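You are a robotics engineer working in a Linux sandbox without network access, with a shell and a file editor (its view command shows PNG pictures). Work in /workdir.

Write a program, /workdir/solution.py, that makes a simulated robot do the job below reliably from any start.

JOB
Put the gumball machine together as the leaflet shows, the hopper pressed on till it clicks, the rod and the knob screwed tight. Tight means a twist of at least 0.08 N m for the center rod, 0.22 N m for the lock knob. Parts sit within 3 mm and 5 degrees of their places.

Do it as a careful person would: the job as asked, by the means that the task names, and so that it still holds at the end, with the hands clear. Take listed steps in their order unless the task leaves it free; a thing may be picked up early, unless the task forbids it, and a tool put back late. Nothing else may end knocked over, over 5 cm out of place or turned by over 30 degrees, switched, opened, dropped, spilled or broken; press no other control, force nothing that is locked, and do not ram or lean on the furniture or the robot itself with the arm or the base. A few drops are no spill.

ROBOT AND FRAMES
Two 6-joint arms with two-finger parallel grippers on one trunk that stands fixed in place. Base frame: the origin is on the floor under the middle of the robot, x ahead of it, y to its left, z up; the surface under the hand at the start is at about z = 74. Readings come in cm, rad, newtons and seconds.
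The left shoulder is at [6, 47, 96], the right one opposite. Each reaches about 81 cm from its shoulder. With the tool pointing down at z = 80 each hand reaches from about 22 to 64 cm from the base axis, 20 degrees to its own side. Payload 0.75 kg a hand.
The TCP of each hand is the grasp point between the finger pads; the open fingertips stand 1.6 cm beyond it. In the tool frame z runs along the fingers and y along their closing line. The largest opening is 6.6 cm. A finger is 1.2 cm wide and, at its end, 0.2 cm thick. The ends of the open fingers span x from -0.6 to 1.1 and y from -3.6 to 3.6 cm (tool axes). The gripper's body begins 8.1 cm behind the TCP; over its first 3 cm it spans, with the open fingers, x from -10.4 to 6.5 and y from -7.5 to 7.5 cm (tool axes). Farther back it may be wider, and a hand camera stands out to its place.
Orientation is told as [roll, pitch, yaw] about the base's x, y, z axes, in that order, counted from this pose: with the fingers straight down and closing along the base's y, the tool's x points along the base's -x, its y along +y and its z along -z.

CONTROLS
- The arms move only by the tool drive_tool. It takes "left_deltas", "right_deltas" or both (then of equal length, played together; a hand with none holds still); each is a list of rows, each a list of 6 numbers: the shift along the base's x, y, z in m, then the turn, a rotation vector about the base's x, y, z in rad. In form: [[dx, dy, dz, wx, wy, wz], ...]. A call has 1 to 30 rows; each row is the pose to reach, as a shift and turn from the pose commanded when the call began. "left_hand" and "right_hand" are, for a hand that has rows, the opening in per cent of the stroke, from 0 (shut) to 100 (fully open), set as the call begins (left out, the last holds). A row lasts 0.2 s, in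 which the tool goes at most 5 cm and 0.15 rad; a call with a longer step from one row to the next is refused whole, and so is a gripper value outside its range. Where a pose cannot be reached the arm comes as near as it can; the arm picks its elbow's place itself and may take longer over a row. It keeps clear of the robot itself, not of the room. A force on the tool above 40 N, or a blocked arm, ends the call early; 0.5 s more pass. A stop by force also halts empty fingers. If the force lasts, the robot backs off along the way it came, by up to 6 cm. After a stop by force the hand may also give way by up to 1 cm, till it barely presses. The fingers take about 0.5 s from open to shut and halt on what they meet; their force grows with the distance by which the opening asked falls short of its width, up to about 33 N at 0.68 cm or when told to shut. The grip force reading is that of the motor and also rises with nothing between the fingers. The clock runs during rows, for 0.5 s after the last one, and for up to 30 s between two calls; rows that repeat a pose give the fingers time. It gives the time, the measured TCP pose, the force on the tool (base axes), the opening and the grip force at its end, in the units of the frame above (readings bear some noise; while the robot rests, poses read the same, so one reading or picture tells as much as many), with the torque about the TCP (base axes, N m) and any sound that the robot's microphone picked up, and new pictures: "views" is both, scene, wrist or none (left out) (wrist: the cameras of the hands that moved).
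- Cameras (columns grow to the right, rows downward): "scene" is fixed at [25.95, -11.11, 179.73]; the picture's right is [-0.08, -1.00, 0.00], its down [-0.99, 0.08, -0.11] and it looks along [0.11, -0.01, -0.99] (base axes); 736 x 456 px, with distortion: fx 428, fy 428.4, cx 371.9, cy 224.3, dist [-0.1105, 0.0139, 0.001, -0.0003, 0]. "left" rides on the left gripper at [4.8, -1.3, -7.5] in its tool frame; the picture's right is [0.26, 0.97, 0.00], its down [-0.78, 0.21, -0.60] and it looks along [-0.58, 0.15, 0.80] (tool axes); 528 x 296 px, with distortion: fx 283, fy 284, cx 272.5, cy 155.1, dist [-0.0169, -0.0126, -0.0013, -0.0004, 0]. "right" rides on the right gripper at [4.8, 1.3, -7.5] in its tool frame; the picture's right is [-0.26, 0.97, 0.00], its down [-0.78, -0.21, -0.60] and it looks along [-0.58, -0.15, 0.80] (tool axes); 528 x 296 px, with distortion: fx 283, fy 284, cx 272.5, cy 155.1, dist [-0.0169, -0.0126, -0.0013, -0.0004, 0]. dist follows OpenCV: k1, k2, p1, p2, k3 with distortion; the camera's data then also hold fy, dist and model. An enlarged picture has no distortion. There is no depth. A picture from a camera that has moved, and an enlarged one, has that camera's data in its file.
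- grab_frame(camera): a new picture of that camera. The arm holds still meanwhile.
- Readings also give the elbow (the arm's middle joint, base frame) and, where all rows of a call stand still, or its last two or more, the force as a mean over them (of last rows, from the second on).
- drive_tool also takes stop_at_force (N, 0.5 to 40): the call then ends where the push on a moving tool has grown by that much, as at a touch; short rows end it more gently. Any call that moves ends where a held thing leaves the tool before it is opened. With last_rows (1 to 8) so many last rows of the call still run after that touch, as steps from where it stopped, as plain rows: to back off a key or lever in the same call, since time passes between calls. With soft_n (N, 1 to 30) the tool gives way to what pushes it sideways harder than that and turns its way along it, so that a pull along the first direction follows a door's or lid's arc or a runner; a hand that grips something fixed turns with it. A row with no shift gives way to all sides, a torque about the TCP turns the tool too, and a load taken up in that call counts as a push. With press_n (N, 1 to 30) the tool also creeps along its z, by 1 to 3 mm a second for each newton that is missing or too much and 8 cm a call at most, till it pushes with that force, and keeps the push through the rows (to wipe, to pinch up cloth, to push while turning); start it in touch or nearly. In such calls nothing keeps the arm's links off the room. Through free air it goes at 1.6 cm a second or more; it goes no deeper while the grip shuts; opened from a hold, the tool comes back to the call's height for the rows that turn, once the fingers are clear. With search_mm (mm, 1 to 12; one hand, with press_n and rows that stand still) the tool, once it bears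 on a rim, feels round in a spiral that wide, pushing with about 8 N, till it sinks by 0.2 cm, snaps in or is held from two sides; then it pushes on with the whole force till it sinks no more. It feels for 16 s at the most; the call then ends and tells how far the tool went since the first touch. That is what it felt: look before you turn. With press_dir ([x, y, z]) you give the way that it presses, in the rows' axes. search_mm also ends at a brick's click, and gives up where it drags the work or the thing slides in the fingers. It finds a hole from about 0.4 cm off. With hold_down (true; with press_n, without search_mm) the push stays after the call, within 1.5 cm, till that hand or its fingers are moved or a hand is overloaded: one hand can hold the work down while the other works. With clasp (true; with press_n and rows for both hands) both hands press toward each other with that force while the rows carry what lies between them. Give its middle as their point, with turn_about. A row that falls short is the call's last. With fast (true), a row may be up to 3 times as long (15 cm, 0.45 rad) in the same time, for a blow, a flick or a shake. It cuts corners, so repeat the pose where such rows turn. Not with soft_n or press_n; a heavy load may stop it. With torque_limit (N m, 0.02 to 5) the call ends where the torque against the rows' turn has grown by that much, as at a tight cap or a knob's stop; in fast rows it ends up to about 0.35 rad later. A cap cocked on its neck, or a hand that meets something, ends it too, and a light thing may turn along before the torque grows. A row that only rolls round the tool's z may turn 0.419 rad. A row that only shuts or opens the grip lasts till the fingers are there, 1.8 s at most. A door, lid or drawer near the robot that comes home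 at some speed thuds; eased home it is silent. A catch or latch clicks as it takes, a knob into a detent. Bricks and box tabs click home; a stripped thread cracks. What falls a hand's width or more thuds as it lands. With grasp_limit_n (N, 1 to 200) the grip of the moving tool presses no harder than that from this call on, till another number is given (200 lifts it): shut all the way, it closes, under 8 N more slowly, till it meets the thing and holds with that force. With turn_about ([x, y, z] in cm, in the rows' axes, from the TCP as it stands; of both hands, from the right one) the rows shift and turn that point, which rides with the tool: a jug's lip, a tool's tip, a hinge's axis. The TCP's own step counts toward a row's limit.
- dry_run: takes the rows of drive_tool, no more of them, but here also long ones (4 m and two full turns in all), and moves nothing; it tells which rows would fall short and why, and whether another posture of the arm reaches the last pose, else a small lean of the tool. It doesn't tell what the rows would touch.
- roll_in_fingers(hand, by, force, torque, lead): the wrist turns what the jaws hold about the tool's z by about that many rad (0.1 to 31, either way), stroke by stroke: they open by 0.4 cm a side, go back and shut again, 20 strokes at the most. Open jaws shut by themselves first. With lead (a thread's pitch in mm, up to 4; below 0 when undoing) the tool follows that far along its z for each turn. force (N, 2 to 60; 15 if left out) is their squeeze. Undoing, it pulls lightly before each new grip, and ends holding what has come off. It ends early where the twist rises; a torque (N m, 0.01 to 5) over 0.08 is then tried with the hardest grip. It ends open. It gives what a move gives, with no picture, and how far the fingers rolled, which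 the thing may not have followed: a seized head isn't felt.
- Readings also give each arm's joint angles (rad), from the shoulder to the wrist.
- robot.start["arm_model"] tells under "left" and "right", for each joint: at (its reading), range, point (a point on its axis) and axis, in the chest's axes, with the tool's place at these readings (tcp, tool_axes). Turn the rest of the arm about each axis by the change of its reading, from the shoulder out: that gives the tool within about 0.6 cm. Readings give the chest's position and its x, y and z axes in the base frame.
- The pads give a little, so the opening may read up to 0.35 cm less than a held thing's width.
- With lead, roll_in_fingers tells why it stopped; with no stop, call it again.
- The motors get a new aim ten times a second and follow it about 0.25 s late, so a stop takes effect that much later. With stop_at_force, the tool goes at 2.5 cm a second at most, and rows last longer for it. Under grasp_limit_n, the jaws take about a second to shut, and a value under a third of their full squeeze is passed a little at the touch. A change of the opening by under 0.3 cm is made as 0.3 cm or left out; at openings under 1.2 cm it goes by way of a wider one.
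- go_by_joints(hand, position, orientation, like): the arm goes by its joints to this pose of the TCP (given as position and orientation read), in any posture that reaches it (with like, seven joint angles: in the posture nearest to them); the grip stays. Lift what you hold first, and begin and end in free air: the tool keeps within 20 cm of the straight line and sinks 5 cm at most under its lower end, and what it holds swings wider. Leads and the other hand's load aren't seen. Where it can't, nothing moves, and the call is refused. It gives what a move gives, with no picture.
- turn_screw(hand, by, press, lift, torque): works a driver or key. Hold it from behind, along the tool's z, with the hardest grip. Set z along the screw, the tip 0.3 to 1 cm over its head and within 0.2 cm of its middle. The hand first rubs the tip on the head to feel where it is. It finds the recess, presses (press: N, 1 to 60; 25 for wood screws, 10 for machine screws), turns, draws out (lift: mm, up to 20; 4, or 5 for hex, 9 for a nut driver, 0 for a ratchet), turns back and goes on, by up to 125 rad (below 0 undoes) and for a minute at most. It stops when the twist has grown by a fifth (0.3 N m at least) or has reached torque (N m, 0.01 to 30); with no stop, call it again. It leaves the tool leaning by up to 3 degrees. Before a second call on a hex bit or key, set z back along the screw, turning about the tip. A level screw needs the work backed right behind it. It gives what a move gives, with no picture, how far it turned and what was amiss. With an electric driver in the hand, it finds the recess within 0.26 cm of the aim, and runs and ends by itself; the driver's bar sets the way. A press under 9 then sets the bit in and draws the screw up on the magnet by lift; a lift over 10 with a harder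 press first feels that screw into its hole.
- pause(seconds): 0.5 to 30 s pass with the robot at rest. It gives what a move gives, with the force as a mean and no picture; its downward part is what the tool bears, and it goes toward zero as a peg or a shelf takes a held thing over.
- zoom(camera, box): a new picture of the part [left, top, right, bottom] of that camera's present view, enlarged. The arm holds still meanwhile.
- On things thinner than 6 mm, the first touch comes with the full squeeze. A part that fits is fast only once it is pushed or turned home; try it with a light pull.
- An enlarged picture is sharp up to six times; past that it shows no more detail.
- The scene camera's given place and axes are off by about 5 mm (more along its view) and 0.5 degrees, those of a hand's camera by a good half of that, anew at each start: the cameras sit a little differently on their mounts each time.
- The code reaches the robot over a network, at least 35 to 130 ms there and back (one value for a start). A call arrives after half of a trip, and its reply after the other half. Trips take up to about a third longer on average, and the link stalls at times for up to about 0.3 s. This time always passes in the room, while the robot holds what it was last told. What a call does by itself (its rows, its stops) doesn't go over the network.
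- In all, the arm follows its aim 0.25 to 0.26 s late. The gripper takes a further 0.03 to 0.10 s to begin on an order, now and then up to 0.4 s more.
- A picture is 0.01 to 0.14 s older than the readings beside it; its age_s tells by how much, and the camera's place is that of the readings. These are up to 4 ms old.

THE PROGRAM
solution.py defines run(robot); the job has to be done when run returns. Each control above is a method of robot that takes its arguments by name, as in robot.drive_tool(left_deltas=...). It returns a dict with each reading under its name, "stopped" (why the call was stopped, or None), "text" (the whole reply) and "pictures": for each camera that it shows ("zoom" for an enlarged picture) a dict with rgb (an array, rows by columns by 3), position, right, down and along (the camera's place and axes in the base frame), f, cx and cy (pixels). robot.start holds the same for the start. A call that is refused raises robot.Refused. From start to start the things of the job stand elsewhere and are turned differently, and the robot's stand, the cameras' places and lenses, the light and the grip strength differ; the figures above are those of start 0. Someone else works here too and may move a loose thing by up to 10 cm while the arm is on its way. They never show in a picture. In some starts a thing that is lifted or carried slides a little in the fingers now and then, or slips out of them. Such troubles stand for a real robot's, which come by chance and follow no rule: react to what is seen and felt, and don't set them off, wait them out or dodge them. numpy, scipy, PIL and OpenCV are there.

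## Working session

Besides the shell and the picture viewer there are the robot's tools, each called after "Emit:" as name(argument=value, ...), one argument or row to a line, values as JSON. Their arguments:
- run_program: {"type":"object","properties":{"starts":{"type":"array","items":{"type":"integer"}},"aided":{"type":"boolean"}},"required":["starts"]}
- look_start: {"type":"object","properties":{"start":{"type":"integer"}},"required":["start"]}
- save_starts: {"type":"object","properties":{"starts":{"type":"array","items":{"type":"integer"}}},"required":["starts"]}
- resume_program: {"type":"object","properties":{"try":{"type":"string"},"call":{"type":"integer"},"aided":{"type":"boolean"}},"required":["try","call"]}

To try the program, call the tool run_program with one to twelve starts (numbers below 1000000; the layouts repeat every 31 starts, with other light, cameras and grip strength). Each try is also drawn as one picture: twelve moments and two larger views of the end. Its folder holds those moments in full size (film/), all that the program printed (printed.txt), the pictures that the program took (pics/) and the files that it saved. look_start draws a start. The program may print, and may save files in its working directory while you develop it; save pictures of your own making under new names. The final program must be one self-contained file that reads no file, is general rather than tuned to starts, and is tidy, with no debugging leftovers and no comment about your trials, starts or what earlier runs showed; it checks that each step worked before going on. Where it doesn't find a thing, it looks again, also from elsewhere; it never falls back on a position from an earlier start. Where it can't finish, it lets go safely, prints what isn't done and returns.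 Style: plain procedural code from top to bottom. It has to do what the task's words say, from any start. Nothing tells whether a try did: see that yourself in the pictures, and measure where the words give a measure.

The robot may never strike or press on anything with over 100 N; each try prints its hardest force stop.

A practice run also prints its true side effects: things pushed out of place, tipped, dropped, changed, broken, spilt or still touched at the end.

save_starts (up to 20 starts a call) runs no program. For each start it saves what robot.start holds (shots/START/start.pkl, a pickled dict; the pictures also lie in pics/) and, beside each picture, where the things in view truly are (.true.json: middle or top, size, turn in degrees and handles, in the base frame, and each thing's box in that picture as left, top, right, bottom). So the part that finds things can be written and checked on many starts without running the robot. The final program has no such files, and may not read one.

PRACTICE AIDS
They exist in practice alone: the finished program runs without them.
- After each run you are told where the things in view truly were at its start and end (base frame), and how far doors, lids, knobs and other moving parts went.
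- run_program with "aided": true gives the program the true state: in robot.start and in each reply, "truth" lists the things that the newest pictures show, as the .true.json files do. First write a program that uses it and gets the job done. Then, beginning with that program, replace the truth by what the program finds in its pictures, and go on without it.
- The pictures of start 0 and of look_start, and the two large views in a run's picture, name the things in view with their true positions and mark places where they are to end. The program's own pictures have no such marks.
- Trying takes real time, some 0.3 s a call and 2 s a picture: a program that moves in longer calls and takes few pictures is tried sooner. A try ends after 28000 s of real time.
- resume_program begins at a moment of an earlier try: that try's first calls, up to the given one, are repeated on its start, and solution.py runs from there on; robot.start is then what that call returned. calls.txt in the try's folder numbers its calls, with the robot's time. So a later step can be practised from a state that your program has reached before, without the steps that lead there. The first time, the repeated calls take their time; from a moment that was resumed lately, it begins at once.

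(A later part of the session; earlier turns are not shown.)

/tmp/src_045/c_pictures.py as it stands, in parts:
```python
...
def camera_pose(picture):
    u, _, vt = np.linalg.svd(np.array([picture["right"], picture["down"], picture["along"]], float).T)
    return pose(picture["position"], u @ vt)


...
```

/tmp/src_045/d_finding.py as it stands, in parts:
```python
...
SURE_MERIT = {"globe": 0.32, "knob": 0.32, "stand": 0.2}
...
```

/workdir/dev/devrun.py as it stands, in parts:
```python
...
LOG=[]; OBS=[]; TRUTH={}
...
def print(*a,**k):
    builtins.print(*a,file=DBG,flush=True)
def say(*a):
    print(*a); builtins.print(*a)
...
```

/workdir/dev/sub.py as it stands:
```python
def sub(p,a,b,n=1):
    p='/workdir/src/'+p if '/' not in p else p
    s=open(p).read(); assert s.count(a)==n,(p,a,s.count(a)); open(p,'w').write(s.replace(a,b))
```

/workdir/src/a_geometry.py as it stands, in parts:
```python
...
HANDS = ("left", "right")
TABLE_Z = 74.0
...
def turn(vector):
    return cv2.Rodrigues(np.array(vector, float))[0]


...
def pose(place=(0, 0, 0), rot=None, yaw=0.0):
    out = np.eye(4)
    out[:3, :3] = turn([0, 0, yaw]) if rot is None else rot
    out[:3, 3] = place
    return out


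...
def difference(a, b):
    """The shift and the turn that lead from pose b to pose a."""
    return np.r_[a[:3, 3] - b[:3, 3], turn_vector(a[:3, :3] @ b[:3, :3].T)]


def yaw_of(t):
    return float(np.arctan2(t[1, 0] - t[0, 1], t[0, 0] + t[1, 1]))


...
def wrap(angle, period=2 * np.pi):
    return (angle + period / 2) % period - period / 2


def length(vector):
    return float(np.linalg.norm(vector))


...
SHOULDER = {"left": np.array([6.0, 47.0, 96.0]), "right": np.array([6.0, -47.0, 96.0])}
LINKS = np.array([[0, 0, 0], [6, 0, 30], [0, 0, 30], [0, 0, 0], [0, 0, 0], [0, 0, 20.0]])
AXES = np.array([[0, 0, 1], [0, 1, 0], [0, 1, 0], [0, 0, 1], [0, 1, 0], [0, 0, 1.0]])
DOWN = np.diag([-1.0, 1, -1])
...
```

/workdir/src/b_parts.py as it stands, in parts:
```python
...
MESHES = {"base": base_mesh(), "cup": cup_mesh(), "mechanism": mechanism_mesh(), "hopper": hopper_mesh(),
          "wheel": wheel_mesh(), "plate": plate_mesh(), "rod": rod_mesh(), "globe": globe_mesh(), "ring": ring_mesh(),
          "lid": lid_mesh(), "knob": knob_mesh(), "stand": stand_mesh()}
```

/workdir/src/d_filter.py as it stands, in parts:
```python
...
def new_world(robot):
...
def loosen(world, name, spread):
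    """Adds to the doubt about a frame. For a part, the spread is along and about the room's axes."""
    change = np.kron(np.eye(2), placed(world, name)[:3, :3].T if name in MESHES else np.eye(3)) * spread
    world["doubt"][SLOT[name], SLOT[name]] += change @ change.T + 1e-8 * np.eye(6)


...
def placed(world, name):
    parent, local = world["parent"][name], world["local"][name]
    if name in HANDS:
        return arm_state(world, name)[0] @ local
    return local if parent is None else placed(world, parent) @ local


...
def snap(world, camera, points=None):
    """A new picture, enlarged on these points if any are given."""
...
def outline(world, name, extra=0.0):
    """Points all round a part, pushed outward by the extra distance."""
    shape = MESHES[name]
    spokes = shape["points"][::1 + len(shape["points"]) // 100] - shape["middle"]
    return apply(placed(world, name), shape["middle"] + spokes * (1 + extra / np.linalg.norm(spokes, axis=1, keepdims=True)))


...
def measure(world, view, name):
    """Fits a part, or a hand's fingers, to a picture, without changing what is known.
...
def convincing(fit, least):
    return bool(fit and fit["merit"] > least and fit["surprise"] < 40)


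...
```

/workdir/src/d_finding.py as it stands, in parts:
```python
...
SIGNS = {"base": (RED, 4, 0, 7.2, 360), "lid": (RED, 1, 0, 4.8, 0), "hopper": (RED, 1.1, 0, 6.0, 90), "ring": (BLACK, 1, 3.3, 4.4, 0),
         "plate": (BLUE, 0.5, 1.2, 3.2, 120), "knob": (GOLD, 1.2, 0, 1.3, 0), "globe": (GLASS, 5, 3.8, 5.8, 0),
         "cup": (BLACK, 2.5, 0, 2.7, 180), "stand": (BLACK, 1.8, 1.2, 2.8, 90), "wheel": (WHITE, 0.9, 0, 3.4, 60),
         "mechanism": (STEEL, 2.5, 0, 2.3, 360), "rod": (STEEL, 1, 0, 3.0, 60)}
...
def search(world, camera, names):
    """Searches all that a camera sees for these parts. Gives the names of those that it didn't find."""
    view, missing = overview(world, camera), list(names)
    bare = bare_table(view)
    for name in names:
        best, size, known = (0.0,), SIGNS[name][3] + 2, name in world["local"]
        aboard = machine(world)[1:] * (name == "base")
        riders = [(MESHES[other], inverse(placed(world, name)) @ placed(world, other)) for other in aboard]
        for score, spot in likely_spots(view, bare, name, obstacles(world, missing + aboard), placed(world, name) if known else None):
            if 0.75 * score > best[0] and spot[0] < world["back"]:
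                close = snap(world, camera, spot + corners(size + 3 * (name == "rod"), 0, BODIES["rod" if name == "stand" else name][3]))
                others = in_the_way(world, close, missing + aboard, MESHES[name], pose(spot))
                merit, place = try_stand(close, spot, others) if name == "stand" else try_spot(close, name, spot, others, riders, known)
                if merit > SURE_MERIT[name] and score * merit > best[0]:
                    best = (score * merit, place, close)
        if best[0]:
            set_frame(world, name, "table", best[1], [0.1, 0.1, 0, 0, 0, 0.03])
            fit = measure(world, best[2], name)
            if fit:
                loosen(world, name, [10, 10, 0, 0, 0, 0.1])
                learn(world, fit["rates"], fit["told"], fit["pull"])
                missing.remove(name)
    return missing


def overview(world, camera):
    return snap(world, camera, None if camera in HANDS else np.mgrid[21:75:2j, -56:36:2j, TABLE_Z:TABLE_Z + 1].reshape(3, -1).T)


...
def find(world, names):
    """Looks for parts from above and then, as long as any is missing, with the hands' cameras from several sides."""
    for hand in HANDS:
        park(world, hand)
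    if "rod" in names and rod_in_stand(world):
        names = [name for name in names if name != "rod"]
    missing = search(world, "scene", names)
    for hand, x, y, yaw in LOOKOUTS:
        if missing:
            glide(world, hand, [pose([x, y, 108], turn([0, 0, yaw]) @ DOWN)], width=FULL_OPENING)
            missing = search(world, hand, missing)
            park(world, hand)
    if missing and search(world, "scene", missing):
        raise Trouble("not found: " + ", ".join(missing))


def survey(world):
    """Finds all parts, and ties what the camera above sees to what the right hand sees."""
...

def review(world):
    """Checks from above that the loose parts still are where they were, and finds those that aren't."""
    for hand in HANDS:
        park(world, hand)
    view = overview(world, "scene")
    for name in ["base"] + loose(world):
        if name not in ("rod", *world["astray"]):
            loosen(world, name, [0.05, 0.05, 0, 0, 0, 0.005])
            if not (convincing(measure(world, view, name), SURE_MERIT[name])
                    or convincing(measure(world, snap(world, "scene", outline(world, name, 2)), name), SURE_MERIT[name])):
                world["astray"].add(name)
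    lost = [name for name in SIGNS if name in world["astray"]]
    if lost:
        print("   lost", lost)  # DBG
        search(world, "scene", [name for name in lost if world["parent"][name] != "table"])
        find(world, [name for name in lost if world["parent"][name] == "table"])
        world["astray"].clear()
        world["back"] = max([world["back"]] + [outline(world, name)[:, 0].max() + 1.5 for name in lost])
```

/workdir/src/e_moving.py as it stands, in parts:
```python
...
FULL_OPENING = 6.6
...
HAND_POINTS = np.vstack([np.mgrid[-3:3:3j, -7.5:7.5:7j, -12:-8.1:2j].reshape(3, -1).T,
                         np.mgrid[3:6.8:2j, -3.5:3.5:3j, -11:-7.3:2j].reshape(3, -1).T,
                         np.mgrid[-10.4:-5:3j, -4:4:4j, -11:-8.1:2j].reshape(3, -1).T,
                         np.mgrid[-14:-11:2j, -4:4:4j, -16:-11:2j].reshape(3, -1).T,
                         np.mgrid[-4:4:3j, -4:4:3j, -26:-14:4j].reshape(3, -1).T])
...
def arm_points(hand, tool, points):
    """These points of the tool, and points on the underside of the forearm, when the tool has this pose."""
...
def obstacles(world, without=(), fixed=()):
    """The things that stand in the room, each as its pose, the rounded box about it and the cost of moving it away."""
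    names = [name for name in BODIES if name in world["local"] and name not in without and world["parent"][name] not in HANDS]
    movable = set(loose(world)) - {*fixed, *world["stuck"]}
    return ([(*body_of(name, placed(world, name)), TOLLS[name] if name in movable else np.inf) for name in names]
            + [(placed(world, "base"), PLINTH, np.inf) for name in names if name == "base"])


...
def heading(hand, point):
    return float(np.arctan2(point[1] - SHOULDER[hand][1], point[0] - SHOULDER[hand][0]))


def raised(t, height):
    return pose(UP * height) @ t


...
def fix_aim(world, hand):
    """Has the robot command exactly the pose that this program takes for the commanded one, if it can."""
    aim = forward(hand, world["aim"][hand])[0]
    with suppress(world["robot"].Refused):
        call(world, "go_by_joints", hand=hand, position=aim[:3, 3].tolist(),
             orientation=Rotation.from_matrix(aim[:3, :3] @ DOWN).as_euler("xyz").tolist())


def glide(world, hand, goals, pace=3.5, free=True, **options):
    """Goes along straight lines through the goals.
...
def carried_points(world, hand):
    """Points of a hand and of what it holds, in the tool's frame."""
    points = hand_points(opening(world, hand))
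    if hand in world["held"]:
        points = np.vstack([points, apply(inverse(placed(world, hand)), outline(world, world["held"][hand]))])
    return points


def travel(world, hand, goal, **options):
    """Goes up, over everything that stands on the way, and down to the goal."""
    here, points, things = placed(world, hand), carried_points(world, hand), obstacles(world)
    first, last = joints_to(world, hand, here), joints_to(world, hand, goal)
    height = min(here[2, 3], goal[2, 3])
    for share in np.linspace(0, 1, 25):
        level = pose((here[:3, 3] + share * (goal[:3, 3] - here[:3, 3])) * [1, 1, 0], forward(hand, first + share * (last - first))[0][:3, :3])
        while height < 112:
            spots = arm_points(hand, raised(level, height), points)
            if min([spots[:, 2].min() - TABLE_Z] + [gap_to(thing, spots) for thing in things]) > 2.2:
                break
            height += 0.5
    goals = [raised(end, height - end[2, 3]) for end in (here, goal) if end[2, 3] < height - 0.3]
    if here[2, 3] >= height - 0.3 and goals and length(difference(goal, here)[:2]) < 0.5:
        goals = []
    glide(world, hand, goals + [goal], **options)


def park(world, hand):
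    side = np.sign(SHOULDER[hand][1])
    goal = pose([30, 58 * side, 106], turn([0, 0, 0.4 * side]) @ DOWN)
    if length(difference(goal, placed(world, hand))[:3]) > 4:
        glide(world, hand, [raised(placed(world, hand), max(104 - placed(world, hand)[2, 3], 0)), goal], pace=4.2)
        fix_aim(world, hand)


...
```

```bash
cd /workdir; cat src/d_filter.py src/f_handling.py
```

```text
# ---------------------------------------------------------------- the filter: frames that hang on one another

FRAMES = ["table", "scene", "left", "right", "left eye", "right eye", "left joints", "right joints"] + list(MESHES)
SLOT = {name: slice(6 * k, 6 * k + 6) for k, name in enumerate(FRAMES)}
SAG = np.array([0.07, 0.07, 0.07, 0.0035, 0.0035, 0.0035])


def new_world(robot):
    start = robot.start
    world = {"robot": robot, "reply": start, "parent": dict.fromkeys(MESHES, "table"), "local": {},
             "doubt": np.eye(6 * len(FRAMES)) * 1e-8, "offsets": {}, "read": {}, "mount": {}, "aim": {}, "bias": {}, "way": {}, "lens": {}, "held": {}, "seats": {}, "shift": np.zeros(3), "stuck": set(), "astray": set(), "mishaps": 0, "back": np.inf, "heard": "", "idle twists": [], "twists": [0.0] * 3}
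    set_frame(world, "table", None, pose([0, 0, TABLE_Z]), [0, 0, 0.15, 0, 0, 0])
    set_frame(world, "scene", None, camera_pose(start["pictures"]["scene"]), [0.5, 0.5, 1.0, 0.009, 0.009, 0.009])
    for hand in HANDS:
        world["read"][hand] = read_pose(start, hand)
        world["aim"][hand] = joints_for(hand, pose(start[hand + "_position"], DOWN))
        world["mount"][hand] = inverse(world["read"][hand]) @ camera_pose(start["pictures"][hand])
        world["offsets"][hand], world["bias"][hand], world["way"][hand] = np.zeros((3, 6))
        loosen(world, hand + " joints", [0.008, 0.012, 0.012, 0.035, 0.035, 0.05])
        set_frame(world, hand, None, pose(), SAG)
        set_frame(world, hand + " eye", hand, world["mount"][hand], [0.35, 0.35, 0.35, 0.005, 0.005, 0.005])
    for camera, picture in start["pictures"].items():
        world["lens"][camera] = dict(picture, size=np.array(picture["rgb"].shape[1::-1]))
    return world


def set_frame(world, name, parent, local, spread):
    world["parent"][name], world["local"][name] = parent, local
    world["doubt"][SLOT[name]] = 0
    world["doubt"][:, SLOT[name]] = 0
    loosen(world, name, spread)


def loosen(world, name, spread):
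    """Adds to the doubt about a frame. For a part, the spread is along and about the room's axes."""
    change = np.kron(np.eye(2), placed(world, name)[:3, :3].T if name in MESHES else np.eye(3)) * spread
    world["doubt"][SLOT[name], SLOT[name]] += change @ change.T + 1e-8 * np.eye(6)


def arm_state(world, hand):
    """The tool's pose with the joints' zero errors put right, and how it changes with them."""
    joints = joints_for(hand, world["read"][hand])
    true, rates = forward(hand, joints + world["offsets"][hand])
    return true @ inverse(forward(hand, joints)[0]) @ world["read"][hand], rates


def placed(world, name):
    parent, local = world["parent"][name], world["local"][name]
    if name in HANDS:
        return arm_state(world, name)[0] @ local
    return local if parent is None else placed(world, parent) @ local


def rates_of(world, name, pivot):
    """How a frame shifts at the pivot, and turns, with each number of the filter's state."""
    rates = np.zeros((6, 6 * len(FRAMES)))
    while name is not None:
        place = placed(world, name)
        carry = np.eye(6)
        carry[:3, 3:] = np.cross(np.eye(3), pivot - place[:3, 3]).T
        rates[:, SLOT[name]] = carry @ np.kron(np.eye(2), place[:3, :3])
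        if name in HANDS:
            rates[:, SLOT[name + " joints"]] = carry @ arm_state(world, name)[1]
        name = world["parent"][name]
    return rates


def learn(world, rates, told, pull):
    """Takes in a measurement of rates @ state, given by its information matrix and vector."""
    gain = world["doubt"] @ rates.T @ np.linalg.inv(np.eye(len(told)) + told @ rates @ world["doubt"] @ rates.T)
    step = gain @ pull
    doubt = world["doubt"] - gain @ told @ rates @ world["doubt"]
    world["doubt"] = (doubt + doubt.T) / 2
    for name in world["local"]:
        world["local"][name] = world["local"][name] @ twist(step[SLOT[name]])
    for hand in HANDS:
        world["offsets"][hand] = world["offsets"][hand] + step[SLOT[hand + " joints"]]


def hang(world, name, parent):
    """Hangs a frame on another one, leaving its place and what is known about that as they are."""
    place = placed(world, name)
    change = np.eye(6 * len(FRAMES))
    change[SLOT[name]] = np.kron(np.eye(2), place[:3, :3].T) @ (rates_of(world, name, place[:3, 3])
                                                               - rates_of(world, parent, place[:3, 3]))
    world["doubt"] = change @ world["doubt"] @ change.T
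    world["parent"][name], world["local"][name] = parent, inverse(placed(world, parent)) @ place


def note_reading(world, hand, reading):
    """Takes in a new reading of a hand's pose; the farther it has moved, the less is known of its sag."""
    step = difference(reading, world["read"][hand])
    world["read"][hand] = reading
    kept = np.exp(-(length(step[:3]) + 20 * length(step[3:])) / 25)
    world["local"][hand] = twist(kept * difference(world["local"][hand], pose()))
    world["doubt"][SLOT[hand]] *= kept
    world["doubt"][:, SLOT[hand]] *= kept
    loosen(world, hand, SAG * np.sqrt(1 - kept ** 2))


def call(world, control, **arguments):
    reply = getattr(world["robot"], control)(**arguments)
    world["heard"] += str(reply.get("heard") or "")
    if "right_position" in reply:
        world["reply"] = reply
        for hand in HANDS:
            note_reading(world, hand, read_pose(reply, hand))
    return reply


# ---------------------------------------------------------------- looking

# The merit from which on a fit is used, and that from which on it shows beyond doubt that a part lies just so.
LEAST_MERIT = dict.fromkeys(FRAMES, 0.24) | {"globe": 0.2, "rod": 0.3, "cup": 0.2, "knob": 0.17}
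SURE_MERIT = dict.fromkeys(FRAMES, 0.36) | {"globe": 0.38, "knob": 0.32, "stand": 0.45, "rod": 0.45, "mechanism": 0.43}
SIZE_ERROR = 0.05


def eye_of(camera):
    return camera if camera == "scene" else camera + " eye"


def opening(world, hand):
    return world["reply"][hand + "_gripper_width"]


def snap(world, camera, points=None):
    """A new picture, enlarged on these points if any are given."""
    if points is None:
        view = make_view(call(world, "grab_frame", camera=camera)["pictures"][camera], camera)
    else:
        view = make_view(call(world, "zoom", camera=camera, box=box_round(world, camera, points))["pictures"]["zoom"], camera)
    if camera in HANDS:
        note_reading(world, camera, view["pose"] @ inverse(world["mount"][camera]))
    view["pose"] = placed(world, eye_of(camera))
    return view


def box_round(world, camera, points):
    lens = world["lens"][camera]
    local = apply(inverse(placed(world, eye_of(camera))), points)
    flat = local[:, :2] / np.maximum(local[:, 2:], 1)
    uv = np.clip(flat * (1 + lens["dist"][0] * np.minimum((flat ** 2).sum(1, keepdims=True), 1)) * lens["f"]
                 + [lens["cx"], lens["cy"]], 0, lens["size"])
    size = np.maximum(uv.max(0) - uv.min(0) + 16, 5.5 * lens["f"] / max(local[:, 2].mean(), 1))
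    half = lens["size"] / 2 * np.clip((size / lens["size"]).max(), 1 / 6, 0.98)
    middle = np.clip((uv.min(0) + uv.max(0)) / 2, half, lens["size"] - half)
    return [int(value) for value in np.r_[middle - half, middle + half]]


def outline(world, name, extra=0.0):
    """Points all round a part, pushed outward by the extra distance."""
    shape = MESHES[name]
    spokes = shape["points"][::1 + len(shape["points"]) // 100] - shape["middle"]
    return apply(placed(world, name), shape["middle"] + spokes * (1 + extra / np.linalg.norm(spokes, axis=1, keepdims=True)))


def in_the_way(world, view, without, shape, place):
    """The other things that show near a thing in a picture."""
    things = [(MESHES[name], placed(world, name)) for name in MESHES if name not in without and name in world["local"]]
    eye = view["pose"][:3, 3]

    def cone(thing):
        way = apply(thing[1], thing[0]["middle"]) - eye
        return way / length(way), np.arcsin(min(thing[0]["radius"] / length(way), 1))

    way, width = cone((shape, place))
    things = [thing for thing in things if np.arccos(np.clip(cone(thing)[0] @ way, -1, 1)) < cone(thing)[1] + width]
    return things + [(finger_mesh(opening(world, hand), True), placed(world, hand)) for hand in HANDS]


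def measure(world, view, name):
    """Fits a part, or a hand's fingers, to a picture, without changing what is known.

    The models' sizes are a little off, so how large a part looks says only so much about its distance.
    """
    view["pose"], place = placed(world, eye_of(view["camera"])), placed(world, name)
    shape = finger_mesh(opening(world, name), False) if name in HANDS else MESHES[name]
    pivot = apply(place, shape["middle"])
    rates = rates_of(world, name, pivot) - rates_of(world, eye_of(view["camera"]), pivot)
    depth = np.r_[pivot - view["pose"][:3, 3], 0, 0, 0] * SIZE_ERROR / shape["radius"] * (name not in HANDS)
    doubt = rates @ world["doubt"] @ rates.T + np.outer(depth, depth) + 1e-8 * np.eye(6)
    fit = fit_pose(view, shape, place, doubt, [] if name in HANDS else in_the_way(world, view, [name], shape, place))
    if fit:
        kept = np.eye(6) - np.outer(fit["told"] @ depth, depth) / (1 + depth @ fit["told"] @ depth)
        fit.update(rates=rates, told=kept @ fit["told"], pull=kept @ fit["pull"])
    return fit


def convincing(fit, least):
    return bool(fit and fit["merit"] > least and fit["surprise"] < 40)


def observe(world, view, name, least=None):
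    """Learns from a picture where a thing is. Tells whether it was seen."""
    fit = measure(world, view, name)
    seen = convincing(fit, least or LEAST_MERIT[name])
    if seen:
        learn(world, fit["rates"], fit["told"], fit["pull"])
    return seen


# ---------------------------------------------------------------- picking up and putting down

# For each part: the height of the fingertips, the width between them, and for a part that is taken by its wall
# the wall's distance from the middle.
GRIPS = {"base": (6.2, 0.58, 4.91), "cup": (2.3, 4.8, 0), "mechanism": (3.3, 2.27, 0), "hopper": (1.8, 0.96, 0),
         "wheel": (1.2, 2.14, 0), "plate": (0.6, 3.4, 0), "rod": (4.6, 1.39, 0), "globe": (8.95, 0.3, 3.77),
         "ring": (0.35, 1.08, 3.86), "lid": (2.0, 3.17, 0), "knob": (0.35, 2.72, 0)}
LENGTHS = {"cup": 5.0, "mechanism": 5.5}
GRIP_STEPS = {"base": 4, "cup": 4, "mechanism": 4, "rod": 6}
TIP = np.array([0.1, 0, 1.5])


def grips(name):
    """The poses, in a part's frame, in which a tool can hold it."""
    height, _, wall = GRIPS[name]
    count = GRIP_STEPS.get(name, 24)
    for lean in (0, 0.17, 0.33, 0.48, 0.62, 0.75, 0.82, 0.89):
        for yaw in np.arange(count) * 2 * np.pi / count:
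            for side in ((0, 2.35, -2.35) if name == "cup" else (wall, -wall) if wall else (0,)):
                spot = turn([0, 0, yaw]) @ [0.8 * lean, side, height + 0.6 * lean]
                rot = turn([0, 0, yaw]) @ turn([0, -lean, 0]) @ DOWN
                if name == "mechanism":
                    spot[1] = 0.96 if lengthwise(rot) else 0.39
                if name != "base" or spot[1] > -1:
                    yield pose(spot - rot @ TIP, rot)


def low_grips(name, place):
    """The grips for a part that lies tipped over at this place: those that can stand it up, and those from straight above."""
    towards = np.arctan2(place[1, 2], place[0, 2])
    for yaw in (towards, towards + np.pi):
        for lean in (-0.64, -0.48, -0.32, -0.16, 0, 0.17, 0.33, 0.48, 0.65, 0.82):
            rot = turn([0, 0, yaw]) @ turn([0, -lean, 0]) @ DOWN
            spot = apply(place, TIPPINGS[name][0]) + 0.6 * rot[:, 2]
            grip = inverse(place) @ pose(np.maximum(spot, [-np.inf, -np.inf, TABLE_Z + 0.55]) - rot @ TIP, rot)
            if stands_up(grip) or lean == 0:
                yield grip


def stands_up(grip):
    return grip[2, 2] < -0.58 and grip[2, 0] < 0.72


def lengthwise(grip):
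    return abs(grip[0, 1]) > 0.7


def grip_width(name, grip):
    if name == "cup" and abs(inverse(grip)[1, 3]) > 1:
        return 0.21
    return LENGTHS[name] if name in LENGTHS and lengthwise(grip) else GRIPS[name][1]


def open_width(name, grip):
    return min(grip_width(name, grip) + (3.2 if name == "rod" else 2.1), FULL_OPENING)


def look_at(world, hand, name, extra=1.0, least=None):
    return observe(world, snap(world, hand, outline(world, name, extra)), name, least)


def square_up_cup(world, hand):
    """The cup is only a little longer than wide. Tells from near by which way it lies, and whether that is as thought."""
    view, thought = snap(world, hand, outline(world, "cup", 0.5)), world["local"]["cup"]
    merits = []
    for local in (thought, thought @ pose(yaw=np.pi / 2)):
        set_frame(world, "cup", world["parent"]["cup"], local, [0.2, 0.2, 0.03, 0.003, 0.003, 0.03])
        fit = measure(world, view, "cup")
        merits.append(fit["merit"] if fit else 0)
    print("   cup merits", merits)  # DBG
    if merits[0] + 0.02 > merits[1]:
        world["local"]["cup"] = thought
    return merits[0] + 0.02 > merits[1]


def grasp(world, name, hand, grip):
    """Looks at a part on the way down to it, and shuts the fingers on it with this grip."""
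    width, lying = grip_width(name, grip), tipped(placed(world, name))
    over = lambda height: pose(height * (UP if lying else placed(world, name)[:3, 2])) @ placed(world, name) @ grip
    above = top_of(name, placed(world, name)) - apply(over(0), TIP)[2] + 1.7
    park(world, HANDS[hand == "left"])
    yaw = yaw_of(over(0) @ pose(rot=DOWN)) + (0, 0, 0.7, -0.7)[world["mishaps"] % 4]
    travel(world, hand, view_pose(world, hand, name, yaw), width=FULL_OPENING, grasp_limit_n=200)
    loosen(world, name, [0.3, 0.3, 0, 0.02 * lying, 0.02 * lying, 0.03])
    if not (look_at(world, hand, name, 3.0) and look_at(world, hand, name, least=SURE_MERIT[name])):
        raise astray(world, name, "isn't where it was")
    if name == "cup" and not lying and not square_up_cup(world, hand):
        raise Trouble("the cup lies the other way round")
    travel(world, hand, over(above))
    if not look_at(world, hand, name):
        raise astray(world, name, "isn't where it was")
    set_fingers(world, hand, open_width(name, grip), 2)
    settle(world, hand, over(above), TIP, 0.25, 2)
    glide(world, hand, [over(0.3)], pace=1.0)
    look_at(world, hand, name)
    settle(world, hand, over(0), TIP, 0.08, 4, 0.7)
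    print("   pick miss", (difference(placed(world, hand), placed(world, name) @ grip) * [10, 10, 10, 57, 57, 57]).round(1))  # DBG
    set_fingers(world, hand, 0, 6, grasp_limit_n=200)
    print("   width", name, opening(world, hand))  # DBG
    if not max(width - 0.45, 0.5 * width) < opening(world, hand) < width + 0.35:
        raise astray(world, name, "didn't come between the fingers")


def pick(world, name, hand, grip):
    """Takes a part with this grip, lifts it a little and looks how it sits in the fingers."""
    grasp(world, name, hand, grip)
    if name in loose(world):
        world["taken from"] = placed(world, name)
    take_along(world, hand, name, grip)
    goal = raised(placed(world, hand), 4)
    glide(world, hand, [goal], pace=1.5)
    if placed(world, hand)[2, 3] < goal[2, 3] - 1.3:
        glide(world, hand, [goal])
    if not observe_held(world, hand, snap(world, hand, outline(world, name, 1.5))):
        raise Trouble(f"the {name} doesn't show in the fingers")


def observe_held(world, hand, view):
    """Learns from a hand's own picture how it holds its part. That has slid if it fits clearly better somewhere else."""
    name, doubt = world["held"][hand], world["doubt"].copy()
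    near = measure(world, view, name)
    loosen_grip(world, hand, 4)
    far = measure(world, view, name)
    if not (near and far and far["count"] > max(60, 0.8 * near["count"])
            and far["merit"] > near["merit"] * (near["surprise"] < 40) + (0.1 if name == "globe" else 0.07)):
        world["doubt"] = doubt
    else: print("   SLID", name, view["camera"], round(near["merit"], 2), round(far["merit"], 2), (far["step"] * [10, 10, 10, 57, 57, 57]).round(1))  # DBG
    return observe(world, view, name)


def take_along(world, hand, name, grip):
    """Hangs a part on the hand whose fingers have just shut on it and drawn it to their middle."""
    local = inverse(placed(world, hand)) @ placed(world, name)
    local[1, 3] -= apply(local @ grip, TIP)[1]
    set_frame(world, name, hand, local, np.zeros(6))
    world["held"][hand], world["width"] = name, opening(world, hand)
    loosen_grip(world, hand, 1.5)


def loosen_grip(world, hand, scale):
    """Allows for the held part having slid or swung between the fingers."""
    name = world["held"][hand]
    local, carry = world["local"][name], np.eye(6)
    carry[:3, 3:] = np.cross(np.eye(3), local[:3, 3] - TIP).T
    spread = scale * np.array([0.13, 0.06, 0.13, 0.06 if GRIPS[name][2] else 0.025, 0.05, 0.04])
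    spread[3:] *= 0.25 if name == "knob" else 1
    spread[2] *= 2.5 if name == "rod" else 1
    change = np.kron(np.eye(2), local[:3, :3].T) @ carry * spread
    world["doubt"][SLOT[name], SLOT[name]] += change @ change.T


def let_go(world, hand, parent, spread):
    name = world["held"].pop(hand)
    hang(world, name, parent)
    loosen(world, name, spread)
    set_fingers(world, hand, opening(world, hand) + 1.1, 4)


def tool_for(world, hand, place):
    """The tool's pose that has the held part at this place."""
    return place @ inverse(world["local"][world["held"][hand]])


def put_down(world, hand, place):
    name = world["held"][hand]
    travel(world, hand, tool_for(world, hand, raised(place, 3)), grasp_limit_n=200)
    loosen_grip(world, hand, 0.5)
    observe_held(world, hand, snap(world, hand, outline(world, name, 1.5)))
    settle(world, hand, tool_for(world, hand, raised(place, 0.3)), TIP, 0.3, 2)
    glide(world, hand, [tool_for(world, hand, raised(place, -0.25))], pace=0.3, free=False)
    let_go(world, hand, "table", np.zeros(6))
    step = difference(placed(world, name), place)
    place = inverse(placed(world, "table")) @ twist(step * [1, 1, 0, 0, 0, 1], place[:3, 3]) @ place
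    set_frame(world, name, "table", place, [0.3, 0.3, 0, 0, 0, 0.06])
    draw_back(world, hand, name)


def draw_back(world, hand, name):
    """Takes a hand straight up until its fingertips are over a part."""
    rise = top_of(name, placed(world, name)) + 2 - apply(placed(world, hand), TIP)[2]
    if rise > 1:
        glide(world, hand, [raised(placed(world, hand), rise)], pace=1.2)
```

```bash
cd /workdir; cat src/g_fitting.py src/i_main.py
```

```text
# ---------------------------------------------------------------- fitting the parts

# For each part, in the leaflet's order: what it goes on, its place in the base's frame, in how many turns it fits
# there, and how far it slides in. For a screwed part the place is where it stands on the start of its thread.
SEATS = {"cup": ("base", (0, 0.73, 4.19), 2, 0.55), "mechanism": ("base", (0, -4.91, 4.48), 1, 4.5),
         "hopper": ("base", (0, 0, 8.5), 2, 0.55), "wheel": ("hopper", (0, 0, 9.6), 6, 3.9),
         "plate": ("wheel", (0, 0, 10.5), 3, 1.6), "rod": ("hopper", (0, 0, 12.9), 12, 0.6),
         "globe": ("hopper", (0, 0, 9.6), 12, 1.85), "ring": ("hopper", (0, 0, 18.5), 12, 0.75),
         "lid": ("rod", (0, 0, 19.1), 12, 4.2), "knob": ("rod", (0, 0, 22.75), 12, 0.55)}
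ROD_TOP = 23.3
LOWER_PARTS = ("cup", "mechanism", "hopper")
UPPER_PARTS = ("globe", "ring", "lid", "knob")
# These go over a stud. They are held lightly for that, so that they can right themselves on it.
THREADED_ON = ("wheel", "rod", "lid", "knob")
FROM_SIDE, FROM_FRONT = -1.6, -0.5


def seat_pose(world, name):
    """Where a part belongs. One that slides over another is centred on that one."""
    place, host = placed(world, "base") @ world["seats"][name], placed(world, SEATS[name][0])
    if name not in LOWER_PARTS:
        place[:3, 3] = apply(host, UP * ((inverse(host) @ place)[2, 3] + off_seat(world, "hopper")[2]))
    return place


def off_seat(world, name):
    return difference(placed(world, name), seat_pose(world, name))


def watch_pose(world, target, best_yaw, best_lean=0.45, ray=(-0.62, 0.08, 0.78)):
    """A pose of the left hand, clear of the right one, whose camera sees this point from the side along the ray."""
    things, points = obstacles(world), hand_points(FULL_OPENING)
    other = arm_points("right", placed(world, "right"), carried_points(world, "right"))
    choices = [(1.5 * abs(wrap(yaw - best_yaw)) + distance / 12 + 1.5 * abs(lean - best_lean), yaw, lean, distance)
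               for yaw in heading("left", target) + np.linspace(-1.35, 1.35, 19) for lean in np.arange(0.15, 0.8, 0.15)
               for distance in (30, 33, 36, 40, 45) if lean > best_lean - 0.31]
    for _, yaw, lean, distance in sorted(choices):
        rot = turn([0, 0, yaw]) @ turn([0, -lean, 0]) @ DOWN
        tool = pose(target - rot @ (world["mount"]["left"][:3, 3] + distance * np.array(ray)), rot)
        spots = arm_points("left", tool, points)
        if (in_reach("left", tool, SPAN - 1) and tool[0, 3] > 19 and clearance(world, things, spots) > 3
                and np.linalg.norm(spots[:, None] - other, axis=2).min() > 8):
            return tool
    raise Trouble("the left hand has no place from which to watch")


def change_sides(world, target):
    """Takes the left hand round the right one, from its place beside the machine to that before it or back."""
    first = yaw_of(placed(world, "left") @ pose(rot=DOWN))
    for yaw in np.linspace(first, FROM_FRONT if world["watching"] == FROM_SIDE else FROM_SIDE, 4)[1:]:
        travel(world, "left", watch_pose(world, target, yaw))
    world["watching"] = yaw


def take_post(world, target):
    travel(world, "left", watch_pose(world, target, FROM_SIDE), width=FULL_OPENING)
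    world["watching"] = FROM_SIDE


def watch(world, camera, name, points):
    """Measures a part and the machine in a picture enlarged on these points. Gives the names of those that were seen."""
    view, names = snap(world, camera, points), machine(world)[::-1]
    if "hopper" in names and not latched(world):
        loosen(world, "hopper", [0.2, 0.2, 0.1, 0.01, 0.01, 0.03])
    if world["held"].get("right") != name:
        return [other for other in dict.fromkeys([name] + names) if observe(world, view, other)]
    if camera == "right":
        return [name] * observe_held(world, "right", view) + [other for other in names if observe(world, view, other)]
    return [other for other in names[::-1] + [name] if observe(world, view, other)]


def watch_seat(world, name):
    """Has both hands' cameras measure a part where it meets its seat. Tells whether either saw it."""
    radius = 0.75 * max(BODIES[name][:3]) + 1.8
    points = placed(world, name)[:3, 3] + corners(radius, -3, 3)
    return name in watch(world, "right", name, points) + watch(world, "left", name, points)


def square_up_hopper(world):
    """The plug under the hopper is oblong. Holds the hopper up for the left hand's camera to see which way that lies."""
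    grip = inverse(world["local"]["hopper"])
    place = pose([30, -10, 111], yaw=1.0 - yaw_of(grip @ pose(rot=DOWN)))
    travel(world, "right", place @ grip)
    travel(world, "left", watch_pose(world, place[:3, 3], FROM_SIDE, 0.95, (-0.83, 0.1, 0.55)), width=FULL_OPENING)
    loosen_grip(world, "right", 0.5)
    observe_held(world, "right", snap(world, "right", outline(world, "hopper", 1.5)))
    view = snap(world, "left", outline(world, "hopper", 2.0))
    observe(world, view, "hopper")
    view["pose"], place = placed(world, "left eye"), placed(world, "hopper")
    fits = [fit_pose(view, HOPPER_PLUG, place @ pose(yaw=yaw), np.diag([3e-3] * 3 + [1e-5] * 3), [(MESHES["hopper"], place)])
            for yaw in (0, np.pi / 2)]
    print("   plug", [fit and round(fit["merit"], 2) for fit in fits], tr("hopper"), round(np.degrees(yaw_of(place))))  # DBG
    if not all(fits):
        raise Trouble("the hopper's plug doesn't show")
    if fits[1]["merit"] > fits[0]["merit"]:
        set_frame(world, "hopper", "right", world["local"]["hopper"] @ pose(yaw=np.pi / 2), np.zeros(6))
        loosen_grip(world, "right", 1.0)
    park(world, "left")
    world["seats"]["hopper"] = plan_fitting(world, "hopper", [(0, "right", inverse(world["local"]["hopper"]))])[2]
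    if world["seats"]["hopper"] is None:
        raise Trouble("the hopper can't be turned to fit")


def nudge(world, shift, angle=0.0, wait=0, **options):
    """Shifts the right hand's aim and turns it about its own axis, leaving the lead on each joint as it is."""
    first = world["aim"]["right"]
    last = joints_for("right", pose(shift) @ forward("right", first)[0]) + [0, 0, 0, 0, 0, angle]
    return drive(world, "right", [first] * wait + [last] * 3, **options)


def bring_over(world, name):
    """Carries the held part over the machine and has both hands' cameras measure it there."""
    entry = SEATS[name][3]
    top = max(placed(world, other)[2, 3] + BODIES[other][3] for other in machine(world))
    travel(world, "right", tool_for(world, "right", raised(seat_pose(world, name), max(entry + 2, top + 1.2 - seat_pose(world, name)[2, 3]))))
    take_post(world, seat_pose(world, name)[:3, 3] + UP * entry)
    loosen_grip(world, "right", 1.0)
    loosen(world, "base", [0.2, 0.2, 0, 0, 0, 0.02])
    points = np.vstack([outline(world, other, 0.7) for other in machine(world) + [name]])
    seen = watch(world, "right", name, points) + watch(world, "left", name, points)
    report(world, "over", name)  # DBG
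    if not set(seen) & set(machine(world)):
        raise Trouble("the machine isn't where it was")


def line_up(world, name, offset):
    """Holds the part just over the mouth of its seat, as exactly as the cameras can tell."""
    goal = lambda gap: tool_for(world, "right", pose(offset + UP * (SEATS[name][3] + gap)) @ seat_pose(world, name))
    glide(world, "right", [goal(1.0)], pace=1.5, grasp_limit_n=4 if name in THREADED_ON else 200)
    for attempt in range(7):
        settle(world, "right", goal(0.4), world["local"][name][:3, 3], 0.05 if attempt else 0.15)
        loosen_grip(world, "right", 0.15)
        watch_seat(world, name)
        report(world, "lined", name)  # DBG
        if attempt in (0, 3):
            change_sides(world, placed(world, name)[:3, 3])
            watch_seat(world, name)
            report(world, "other side", name)  # DBG
        miss = off_seat(world, name)
        if attempt and length(miss[:2] - offset[:2]) < 0.05 + 0.01 * attempt and length(miss[3:]) < 0.022 + 0.003 * attempt:
            return


def lower(world, name):
    """Lowers the part in short steps until it bears on something. Tells whether it has gone into its seat."""
    start, sent, lag, force, entry = world["read"]["right"][2, 3], 0.0, 0.0, 0.0, SEATS[name][3]
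    height = lambda: off_seat(world, name)[2]
    guided = lambda: entry > 3 and height() < entry - 1.9
    while (height() > (0.3 if force > 3.5 else -0.2 if name in THREADED_ON else -0.5)
           and lag < (0.9 if guided() else 0.33 if name in THREADS else 0.55)):
        step = 0.35 if height() > 0.9 else 0.17
        force = nudge(world, -step * UP)["right_mean force"][2]
        sent += step
        lag = sent - start + world["read"]["right"][2, 3]
        print("    low", round(sent, 2), round(lag, 2), (off_seat(world, name)[:3] * 10).round(1), world["reply"]["right_mean force"])  # DBG
    if force > 8:
        nudge(world, UP * max(lag - 0.15, 0))
    loosen_grip(world, "right", 0.5)
    watch_seat(world, name)
    report(world, "lowered", name)  # DBG
    return sits(world, name) or guided()


def sits(world, name):
    miss = off_seat(world, name)
    return (length(miss[:2]) < 0.3 and miss[2] < np.clip(0.3 * SEATS[name][3], 0.3, 0.45)
            and length(miss[3:5]) < max(0.07, 0.25 / MESHES[name]["radius"]))


def latched(world):
    """The hopper's catch snaps when it takes and pops when it lets go."""
    return world["heard"].rfind("snap") > world["heard"].rfind("pop")


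def press_home(world, name):
    """Takes the hopper, or a part that bears on it, by its middle and pushes straight down until the hopper clicks."""
    straddle(world, name)
    set_fingers(world, "right", 0, 5, grasp_limit_n=200)
    aside = off_seat(world, "hopper")[:3] * [1, 1, 0]
    if length(aside) > 0.15:
        nudge(world, -aside)
    way, first = -UP - 0.16 * turn([0, 0, world["aim"]["right"][0]])[:, 0], world["aim"]["right"]
    for _ in range(10):
        if latched(world) or nudge(world, 0.5 * way)["stopped"]:
            break
        print("    press", world["reply"]["right_ft_force"], tr("hopper"))  # DBG
    drive(world, "right", [first] * 3)
    set_fingers(world, "right", GRIPS[name][1] + 1.3)
    if not latched(world):
        raise Trouble("the hopper doesn't click")
    pin(world, "hopper", SEATS["hopper"][1][2])


def insert(world, name):
    """Sets the held part into its seat, trying beside the first aim where it catches on the rim."""
    if name == "hopper":
        square_up_hopper(world)
    bring_over(world, name)
    for x, y in ((0, 0), (0, 0), (0.12, 0), (-0.12, 0), (0, 0.12), (0, -0.12)):
        line_up(world, name, np.array([x, y, 0]))
        if lower(world, name):
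            let_go(world, "right", SEATS[name][0], [0.05, 0.05, 0.1, 0.015, 0.015, 0.015])
            return
    raise Trouble(f"the {name} doesn't go into its place")


def inspect(world, name):
    """Tells whether a part that the fingers have left sits in its place. It may have slid there by itself."""
    view = snap(world, "left", np.vstack([outline(world, name, 1.0), apply(seat_pose(world, name), MESHES[name]["points"])]))
    left_at, stuck = world["local"][name], measure(world, view, name)
    world["local"][name] = inverse(placed(world, SEATS[name][0])) @ seat_pose(world, name)
    home = measure(world, view, name)
    if stuck and (not home or stuck["merit"] > home["merit"] + 0.02):
        world["local"][name] = left_at
    seen = watch_seat(world, name)
    report(world, "inspected", name)  # DBG
    return seen and sits(world, name)


def revisit(world, name):
    """Brings the empty hands back to a part that was left on the machine. Tells whether it sits in its place."""
    place = seat_pose(world, name)
    top = max(placed(world, other)[2, 3] + BODIES[other][3] for other in machine(world))
    travel(world, "right", pose([*place[:2, 3], top + 3.5], turn([0, 0, 0.4]) @ DOWN), width=FULL_OPENING)
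    take_post(world, place[:3, 3])
    loosen(world, "base", [0.2, 0.2, 0, 0, 0, 0.03])
    loosen(world, name, [0.1, 0.1, 0.2, 0.02, 0.02, 0.05])
    for camera in HANDS:
        watch(world, camera, "base", np.vstack([outline(world, other, 0.7) for other in machine(world)]))
    return inspect(world, name)


def pin(world, name, height):
    """Notes that a part is now fast at this height in the base."""
    host = placed(world, SEATS[name][0])
    local = inverse(host) @ placed(world, "base") @ pose(UP * height, yaw=yaw_of(inverse(placed(world, "base")) @ placed(world, name)))
    set_frame(world, name, SEATS[name][0], pose(local[:3, 3] * UP, yaw=yaw_of(local)), [0.03, 0.03, 0.05, 0.003, 0.003, 0.02])


# ---------------------------------------------------------------- the job

def install(world, name):
    """Does one step of the leaflet, or what is left of it."""
    if name in loose(world) or not revisit(world, name):
        prepare(world, name)
        fetch(world, name)
        world["idle twists"], world["twists"] = [], [0.0] * 3
        mark(world, name + "_held")  # DBG
        insert(world, name)
        mark(world, name + "_in")  # DBG
        if name not in ("hopper", *THREADS):
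            draw_back(world, "right", name)
        if not inspect(world, name):
            raise Trouble(f"the {name} doesn't sit in its place")
    if name not in ("cup", "mechanism", "globe", "ring") and not latched(world):
        press_home(world, "lid" if name == "knob" else name)
    if name in THREADS:
        screw_down(world, name)
    draw_back(world, "right", name)
    if name == "knob" and not latched(world):
        raise Trouble("the hopper has come loose")


def clear_hands(world):
    """Sets down what a hand still holds and takes the hands up and away."""
    for hand in HANDS:
        name = world["held"].get(hand)
        if name:
            glide(world, hand, [raised(placed(world, hand), 1 + SEATS[name][3])], pace=1.0)
            put_down(world, hand, world["taken from"])
        elif opening(world, hand) < FULL_OPENING - 1:
            set_fingers(world, hand, opening(world, hand) + 0.8)
        park(world, hand)


def assemble(world, todo):
    while todo:
        try:
            mark(world, todo[0])  # DBG
            clear_hands(world)
            review(world)
            install(world, todo[0])
            todo.pop(0)
            world["mishaps"] = 0
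        except Trouble as trouble:
            world["mishaps"] += 1
            if world["mishaps"] > 5:
                raise
            print(f"{todo[0]}: {trouble}; trying again")


def run(robot):
    world, todo = new_world(robot), list(SEATS)
    try:
        survey(world)
        assemble(world, todo)
        print("The gumball machine is put together.")
    except (Trouble, robot.Refused) as trouble:
        print(f"Stopped: {trouble}. Not done: {', '.join(todo)}.")
    for _ in range(3):
        with suppress(Trouble, robot.Refused):
            clear_hands(world)
```

```bash
cd /workdir; cat > /tmp/e.py <<'E'
from sub import sub
sub('e_moving.py','''def park(world, hand):
    side = np.sign(SHOULDER[hand][1])
    goal = pose([30, 58 * side, 106], turn([0, 0, 0.4 * side]) @ DOWN)
    if length''','''def parking_pose(world, hand):
    """A pose beside the work, with the arm swung out so far that it hides none of it from the camera above."""
    side, eye = np.sign(SHOULDER[hand][1]), camera_pose(world["lens"]["scene"])[:3, 3]
    for swing in side * np.array([0.43, 0.75, 1.05, 1.35]):
        goal = pose(SHOULDER[hand], yaw=swing) @ pose([26.4, 0, 10], DOWN)
        points = arm_points(hand, goal, HAND_POINTS)
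        shadow = eye + (points - eye) * (eye[2] - TABLE_Z) / (eye[2] - points[:, 2:])
        if not ((shadow[:, 0] > 27) & (side * shadow[:, 1] < 53)).any():
            break
    return goal


def park(world, hand):
    goal = parking_pose(world, hand)
    if length''')
sub('d_finding.py','''        if name not in ("rod", *world["astray"]):
            loosen(world, name, [0.05, 0.05, 0, 0, 0, 0.005])
            if not (convincing(measure(world, view, name), SURE_MERIT[name])
                    or convincing(measure(world, snap(world, "scene", outline(world, name, 2)), name), SURE_MERIT[name])):
                world["astray"].add(name)
''','''        if name not in ("rod", *world["astray"]) and has_gone(world, view, name):
            world["astray"].add(name)
''')
sub('d_finding.py','''def review(world):''','''def has_gone(world, view, name):
    """Tells whether the camera above has a clear view of a part's place and doesn't see the part there."""
    loosen(world, name, [0.05, 0.05, 0, 0, 0, 0.005])
    if convincing(measure(world, view, name), SURE_MERIT[name]):
        return False
    fit = measure(world, snap(world, "scene", outline(world, name, 2)), name)
    return fit is not None and not convincing(fit, SURE_MERIT[name])


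def review(world):''')
sub('d_finding.py','''    view, missing = overview(world, camera), list(names)
''','''    if not names:
        return []
    view, missing = overview(world, camera), list(names)
''')
E
dev/py /tmp/e.py; cat dev/py dev/load.py; cat > /tmp/t.py <<'E'
from load import *
import collections
for s in range(111):
    st=pickle.load(open(f'/workdir/shots/{s}/start.pkl','rb')); w={'lens':{'scene':st['pictures']['scene']}}
    r=[round(heading(h,parking_pose(w,h)[:3,3]),2) for h in HANDS]
    if max(np.abs(r))>.5: print(s,np.round(st['pictures']['scene']['position']),r)
E
dev/py /tmp/t.py
```

```text
#!/bin/bash
PYTHONPATH=$PYTHONPATH:/workdir/dev exec python3 "$@"
import glob,sys,pickle,json,time
sys.path.insert(0,'/workdir/dev')
for f in sorted(glob.glob('/workdir/src/*.py')): exec(compile(open(f).read(),f,'exec'),globals())
from mont import mont
from truth import truth
np.set_printoptions(precision=2,suppress=True,linewidth=200)
def draw(view,shape,place,others,im=None,col=(0,255,0)):
    im=view['rgb'].copy() if im is None else im
    S=edge_samples(view,shape,place,others)
    for u,v in pixels(view,S['points']): im[int(round(v)),int(round(u))]=col
    return im
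def drawall(world,view,names):
    view['pose']=placed(world,eye_of(view['camera'])); im=view['rgb'].copy()
    for n in names:
        sh=finger_mesh(opening(world,n),True) if n in HANDS else MESHES[n]; T=placed(world,n)
        draw(view,sh,T,in_the_way(world,view,[n],sh,T),im)
    return im
class _R: pass
def world_of(s):
    r=_R(); r.start=pickle.load(open(f'/workdir/shots/{s}/start.pkl','rb')); w=new_world(r); tr=truth(s)
    for n,x in tr.items(): set_frame(w,n,'table',pose([x['centre'][0],x['centre'][1],x['foot_top_z'][0]-74],yaw=np.radians(x['yaw']-90*(n=='rod'))),[.3,.3,0,0,0,.03])
    x=tr['rod']; set_frame(w,'stand','table',pose([x['centre'][0],x['centre'][1],0]),[.3,.3,0,0,0,.03]); w['back']=x['centre'][0]+11
    return w
def run_dir(r): return glob.glob(f'/workdir/runs/{r}*')[0]
def load_run(r): return pickle.load(open(run_dir(r)+'/log.pkl','rb'))
def obs_view(o):
    v=o['view']; P=v['pose']
    return make_view(dict(rgb=v['rgb'] if 'rgb' in v else cv2.imdecode(v['jpg'],1),f=v['f'],cx=v['centre'][0],cy=v['centre'][1],position=P[:3,3],right=P[:3,0],down=P[:3,1],along=P[:3,2]),v['camera'])
def obs_things(o):
    n=o['name']; sh=finger_mesh(o['width'][n],False) if n in HANDS else MESHES[n]
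    oth=[] if n in HANDS else [(MESHES[k],T) for k,T in o['frames'].items() if k in MESHES and k!=n]+[(finger_mesh(o['width'][h],True),o['frames'][h]) for h in HANDS]
    T=o['before']; A=T if o['fit'] is None else twist(o['fit']['step'],apply(T,sh['middle']))@T
    return sh,T,A,oth
def show(r,idx,cols=3,scale=1,gamma=.8,raw=False,prior=False):
    O=load_run(r)['obs'] if isinstance(r,str) else r; ims=[]
    for i in idx:
        o=O[i]; v=obs_view(o); sh,T,A,oth=obs_things(o); im=(255*(v['rgb']/255)**gamma).astype(np.uint8)
        if prior: draw(v,sh,T,oth,im,(255,0,255))
        if not raw: draw(v,sh,A,oth,im)
        cv2.putText(im,'%d %s %s %s'%(i,v['camera'],o['name'],'' if o['fit'] is None else '%.2f'%o['fit']['merit']),(2,12),0,.45,(255,255,0))
        ims.append(cv2.resize(im,(528,int(im.shape[0]*528/im.shape[1])),interpolation=cv2.INTER_AREA) if im.shape[1]>528 else im)
    mont(ims,'/tmp/a.png',cols,scale)
7 [ 15. -57. 207.] [0.43, -0.75]
26 [  7. -48. 206.] [0.43, -0.75]
34 [ 12. -67. 159.] [0.43, -1.05]
70 [ 16. -55. 210.] [0.43, -0.75]
104 [-25. -57. 190.] [0.43, -1.35]
```

```bash
cd /workdir; cat > /tmp/e.py <<'E'
from sub import sub
sub('e_moving.py','''def parking_pose(world, hand):
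    """A pose beside the work, with the arm swung out so far that it hides none of it from the camera above."""
    side, eye = np.sign(SHOULDER[hand][1]), camera_pose(world["lens"]["scene"])[:3, 3]
    for swing in side * np.array([0.43, 0.75, 1.05, 1.35]):
        goal = pose(SHOULDER[hand], yaw=swing) @ pose([26.4, 0, 10], DOWN)
        points = arm_points(hand, goal, HAND_POINTS)
        shadow = eye + (points - eye) * (eye[2] - TABLE_Z) / (eye[2] - points[:, 2:])
        if not ((shadow[:, 0] > 27) & (side * shadow[:, 1] < 53)).any():
            break
    return goal


def park(world, hand):
    goal = parking_pose(world, hand)
    if length(difference(goal, placed(world, hand))[:3]) > 4:
        glide(world, hand, [raised(placed(world, hand), max(104 - placed(world, hand)[2, 3], 0)), goal], pace=4.2)
        fix_aim(world, hand)
''','''def side_pose(hand, swing=0.43):
    return pose(SHOULDER[hand], yaw=OUTWARD[hand] * swing) @ pose([26.4, 0, 10], DOWN)


def park(world, hand):
    """Takes a hand to the side, and swings the arm out so far that it hides none of the work from the camera above."""
    eye, here, goals = camera_pose(world["lens"]["scene"])[:3, 3], placed(world, hand), []
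    for swing in (0.43, 0.75, 1.05, 1.35):
        goals.append(side_pose(hand, swing))
        points = arm_points(hand, goals[-1], HAND_POINTS)
        shadow = eye + (points - eye) * (eye[2] - TABLE_Z) / (eye[2] - points[:, 2:])
        if not ((shadow[:, 0] > 27) & (OUTWARD[hand] * shadow[:, 1] < 53)).any():
            break
    if length(difference(goals[-1], here)[:3]) > 4:
        glide(world, hand, [raised(here, max(104 - here[2, 3], 0))] + goals, pace=4.2)
        fix_aim(world, hand)
''')
sub('e_moving.py','''    here, points, things = placed(world, hand), carried_points(world, hand), obstacles(world)
''','''    if OUTWARD[hand] * heading(hand, placed(world, hand)[:3, 3]) > 0.65:
        glide(world, hand, [side_pose(hand)], pace=4.2)
    here, points, things = placed(world, hand), carried_points(world, hand), obstacles(world)
''')
sub('a_geometry.py','''LINKS = np''','''OUTWARD = {"left": 1, "right": -1}
LINKS = np''')
sub('d_finding.py','''            glide(world, hand, [pose([x, y, 108], turn([0, 0, yaw]) @ DOWN)], width=FULL_OPENING)''','''            travel(world, hand, pose([x, y, 108], turn([0, 0, yaw]) @ DOWN), width=FULL_OPENING)''')
E
dev/py /tmp/e.py; cat > dev/xsurvey.py <<'E'
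def main(robot):
    world=new_world(robot)
    try: survey(world)
    except Trouble as t: say('TROUBLE',t)
    bad=[]
    for n in MESHES:
        if n in world['local'] and n in TRUTH:
            x=TRUTH[n]; T=placed(world,n); d=length(T[:2,3]-x['centre'][:2]); per=SIGNS[n][4]
            dy=abs(wrap(np.degrees(yaw_of(T))-x['yaw']+90*(n=='rod'),per)) if per else 0
            if d>1.6 or dy>12: bad.append((n,round(d,1),round(dy)))
    say('calls',len(LOG),'bad',bad)
E
dev/mk.sh dev/xsurvey.py
```

```text
(no output)
```

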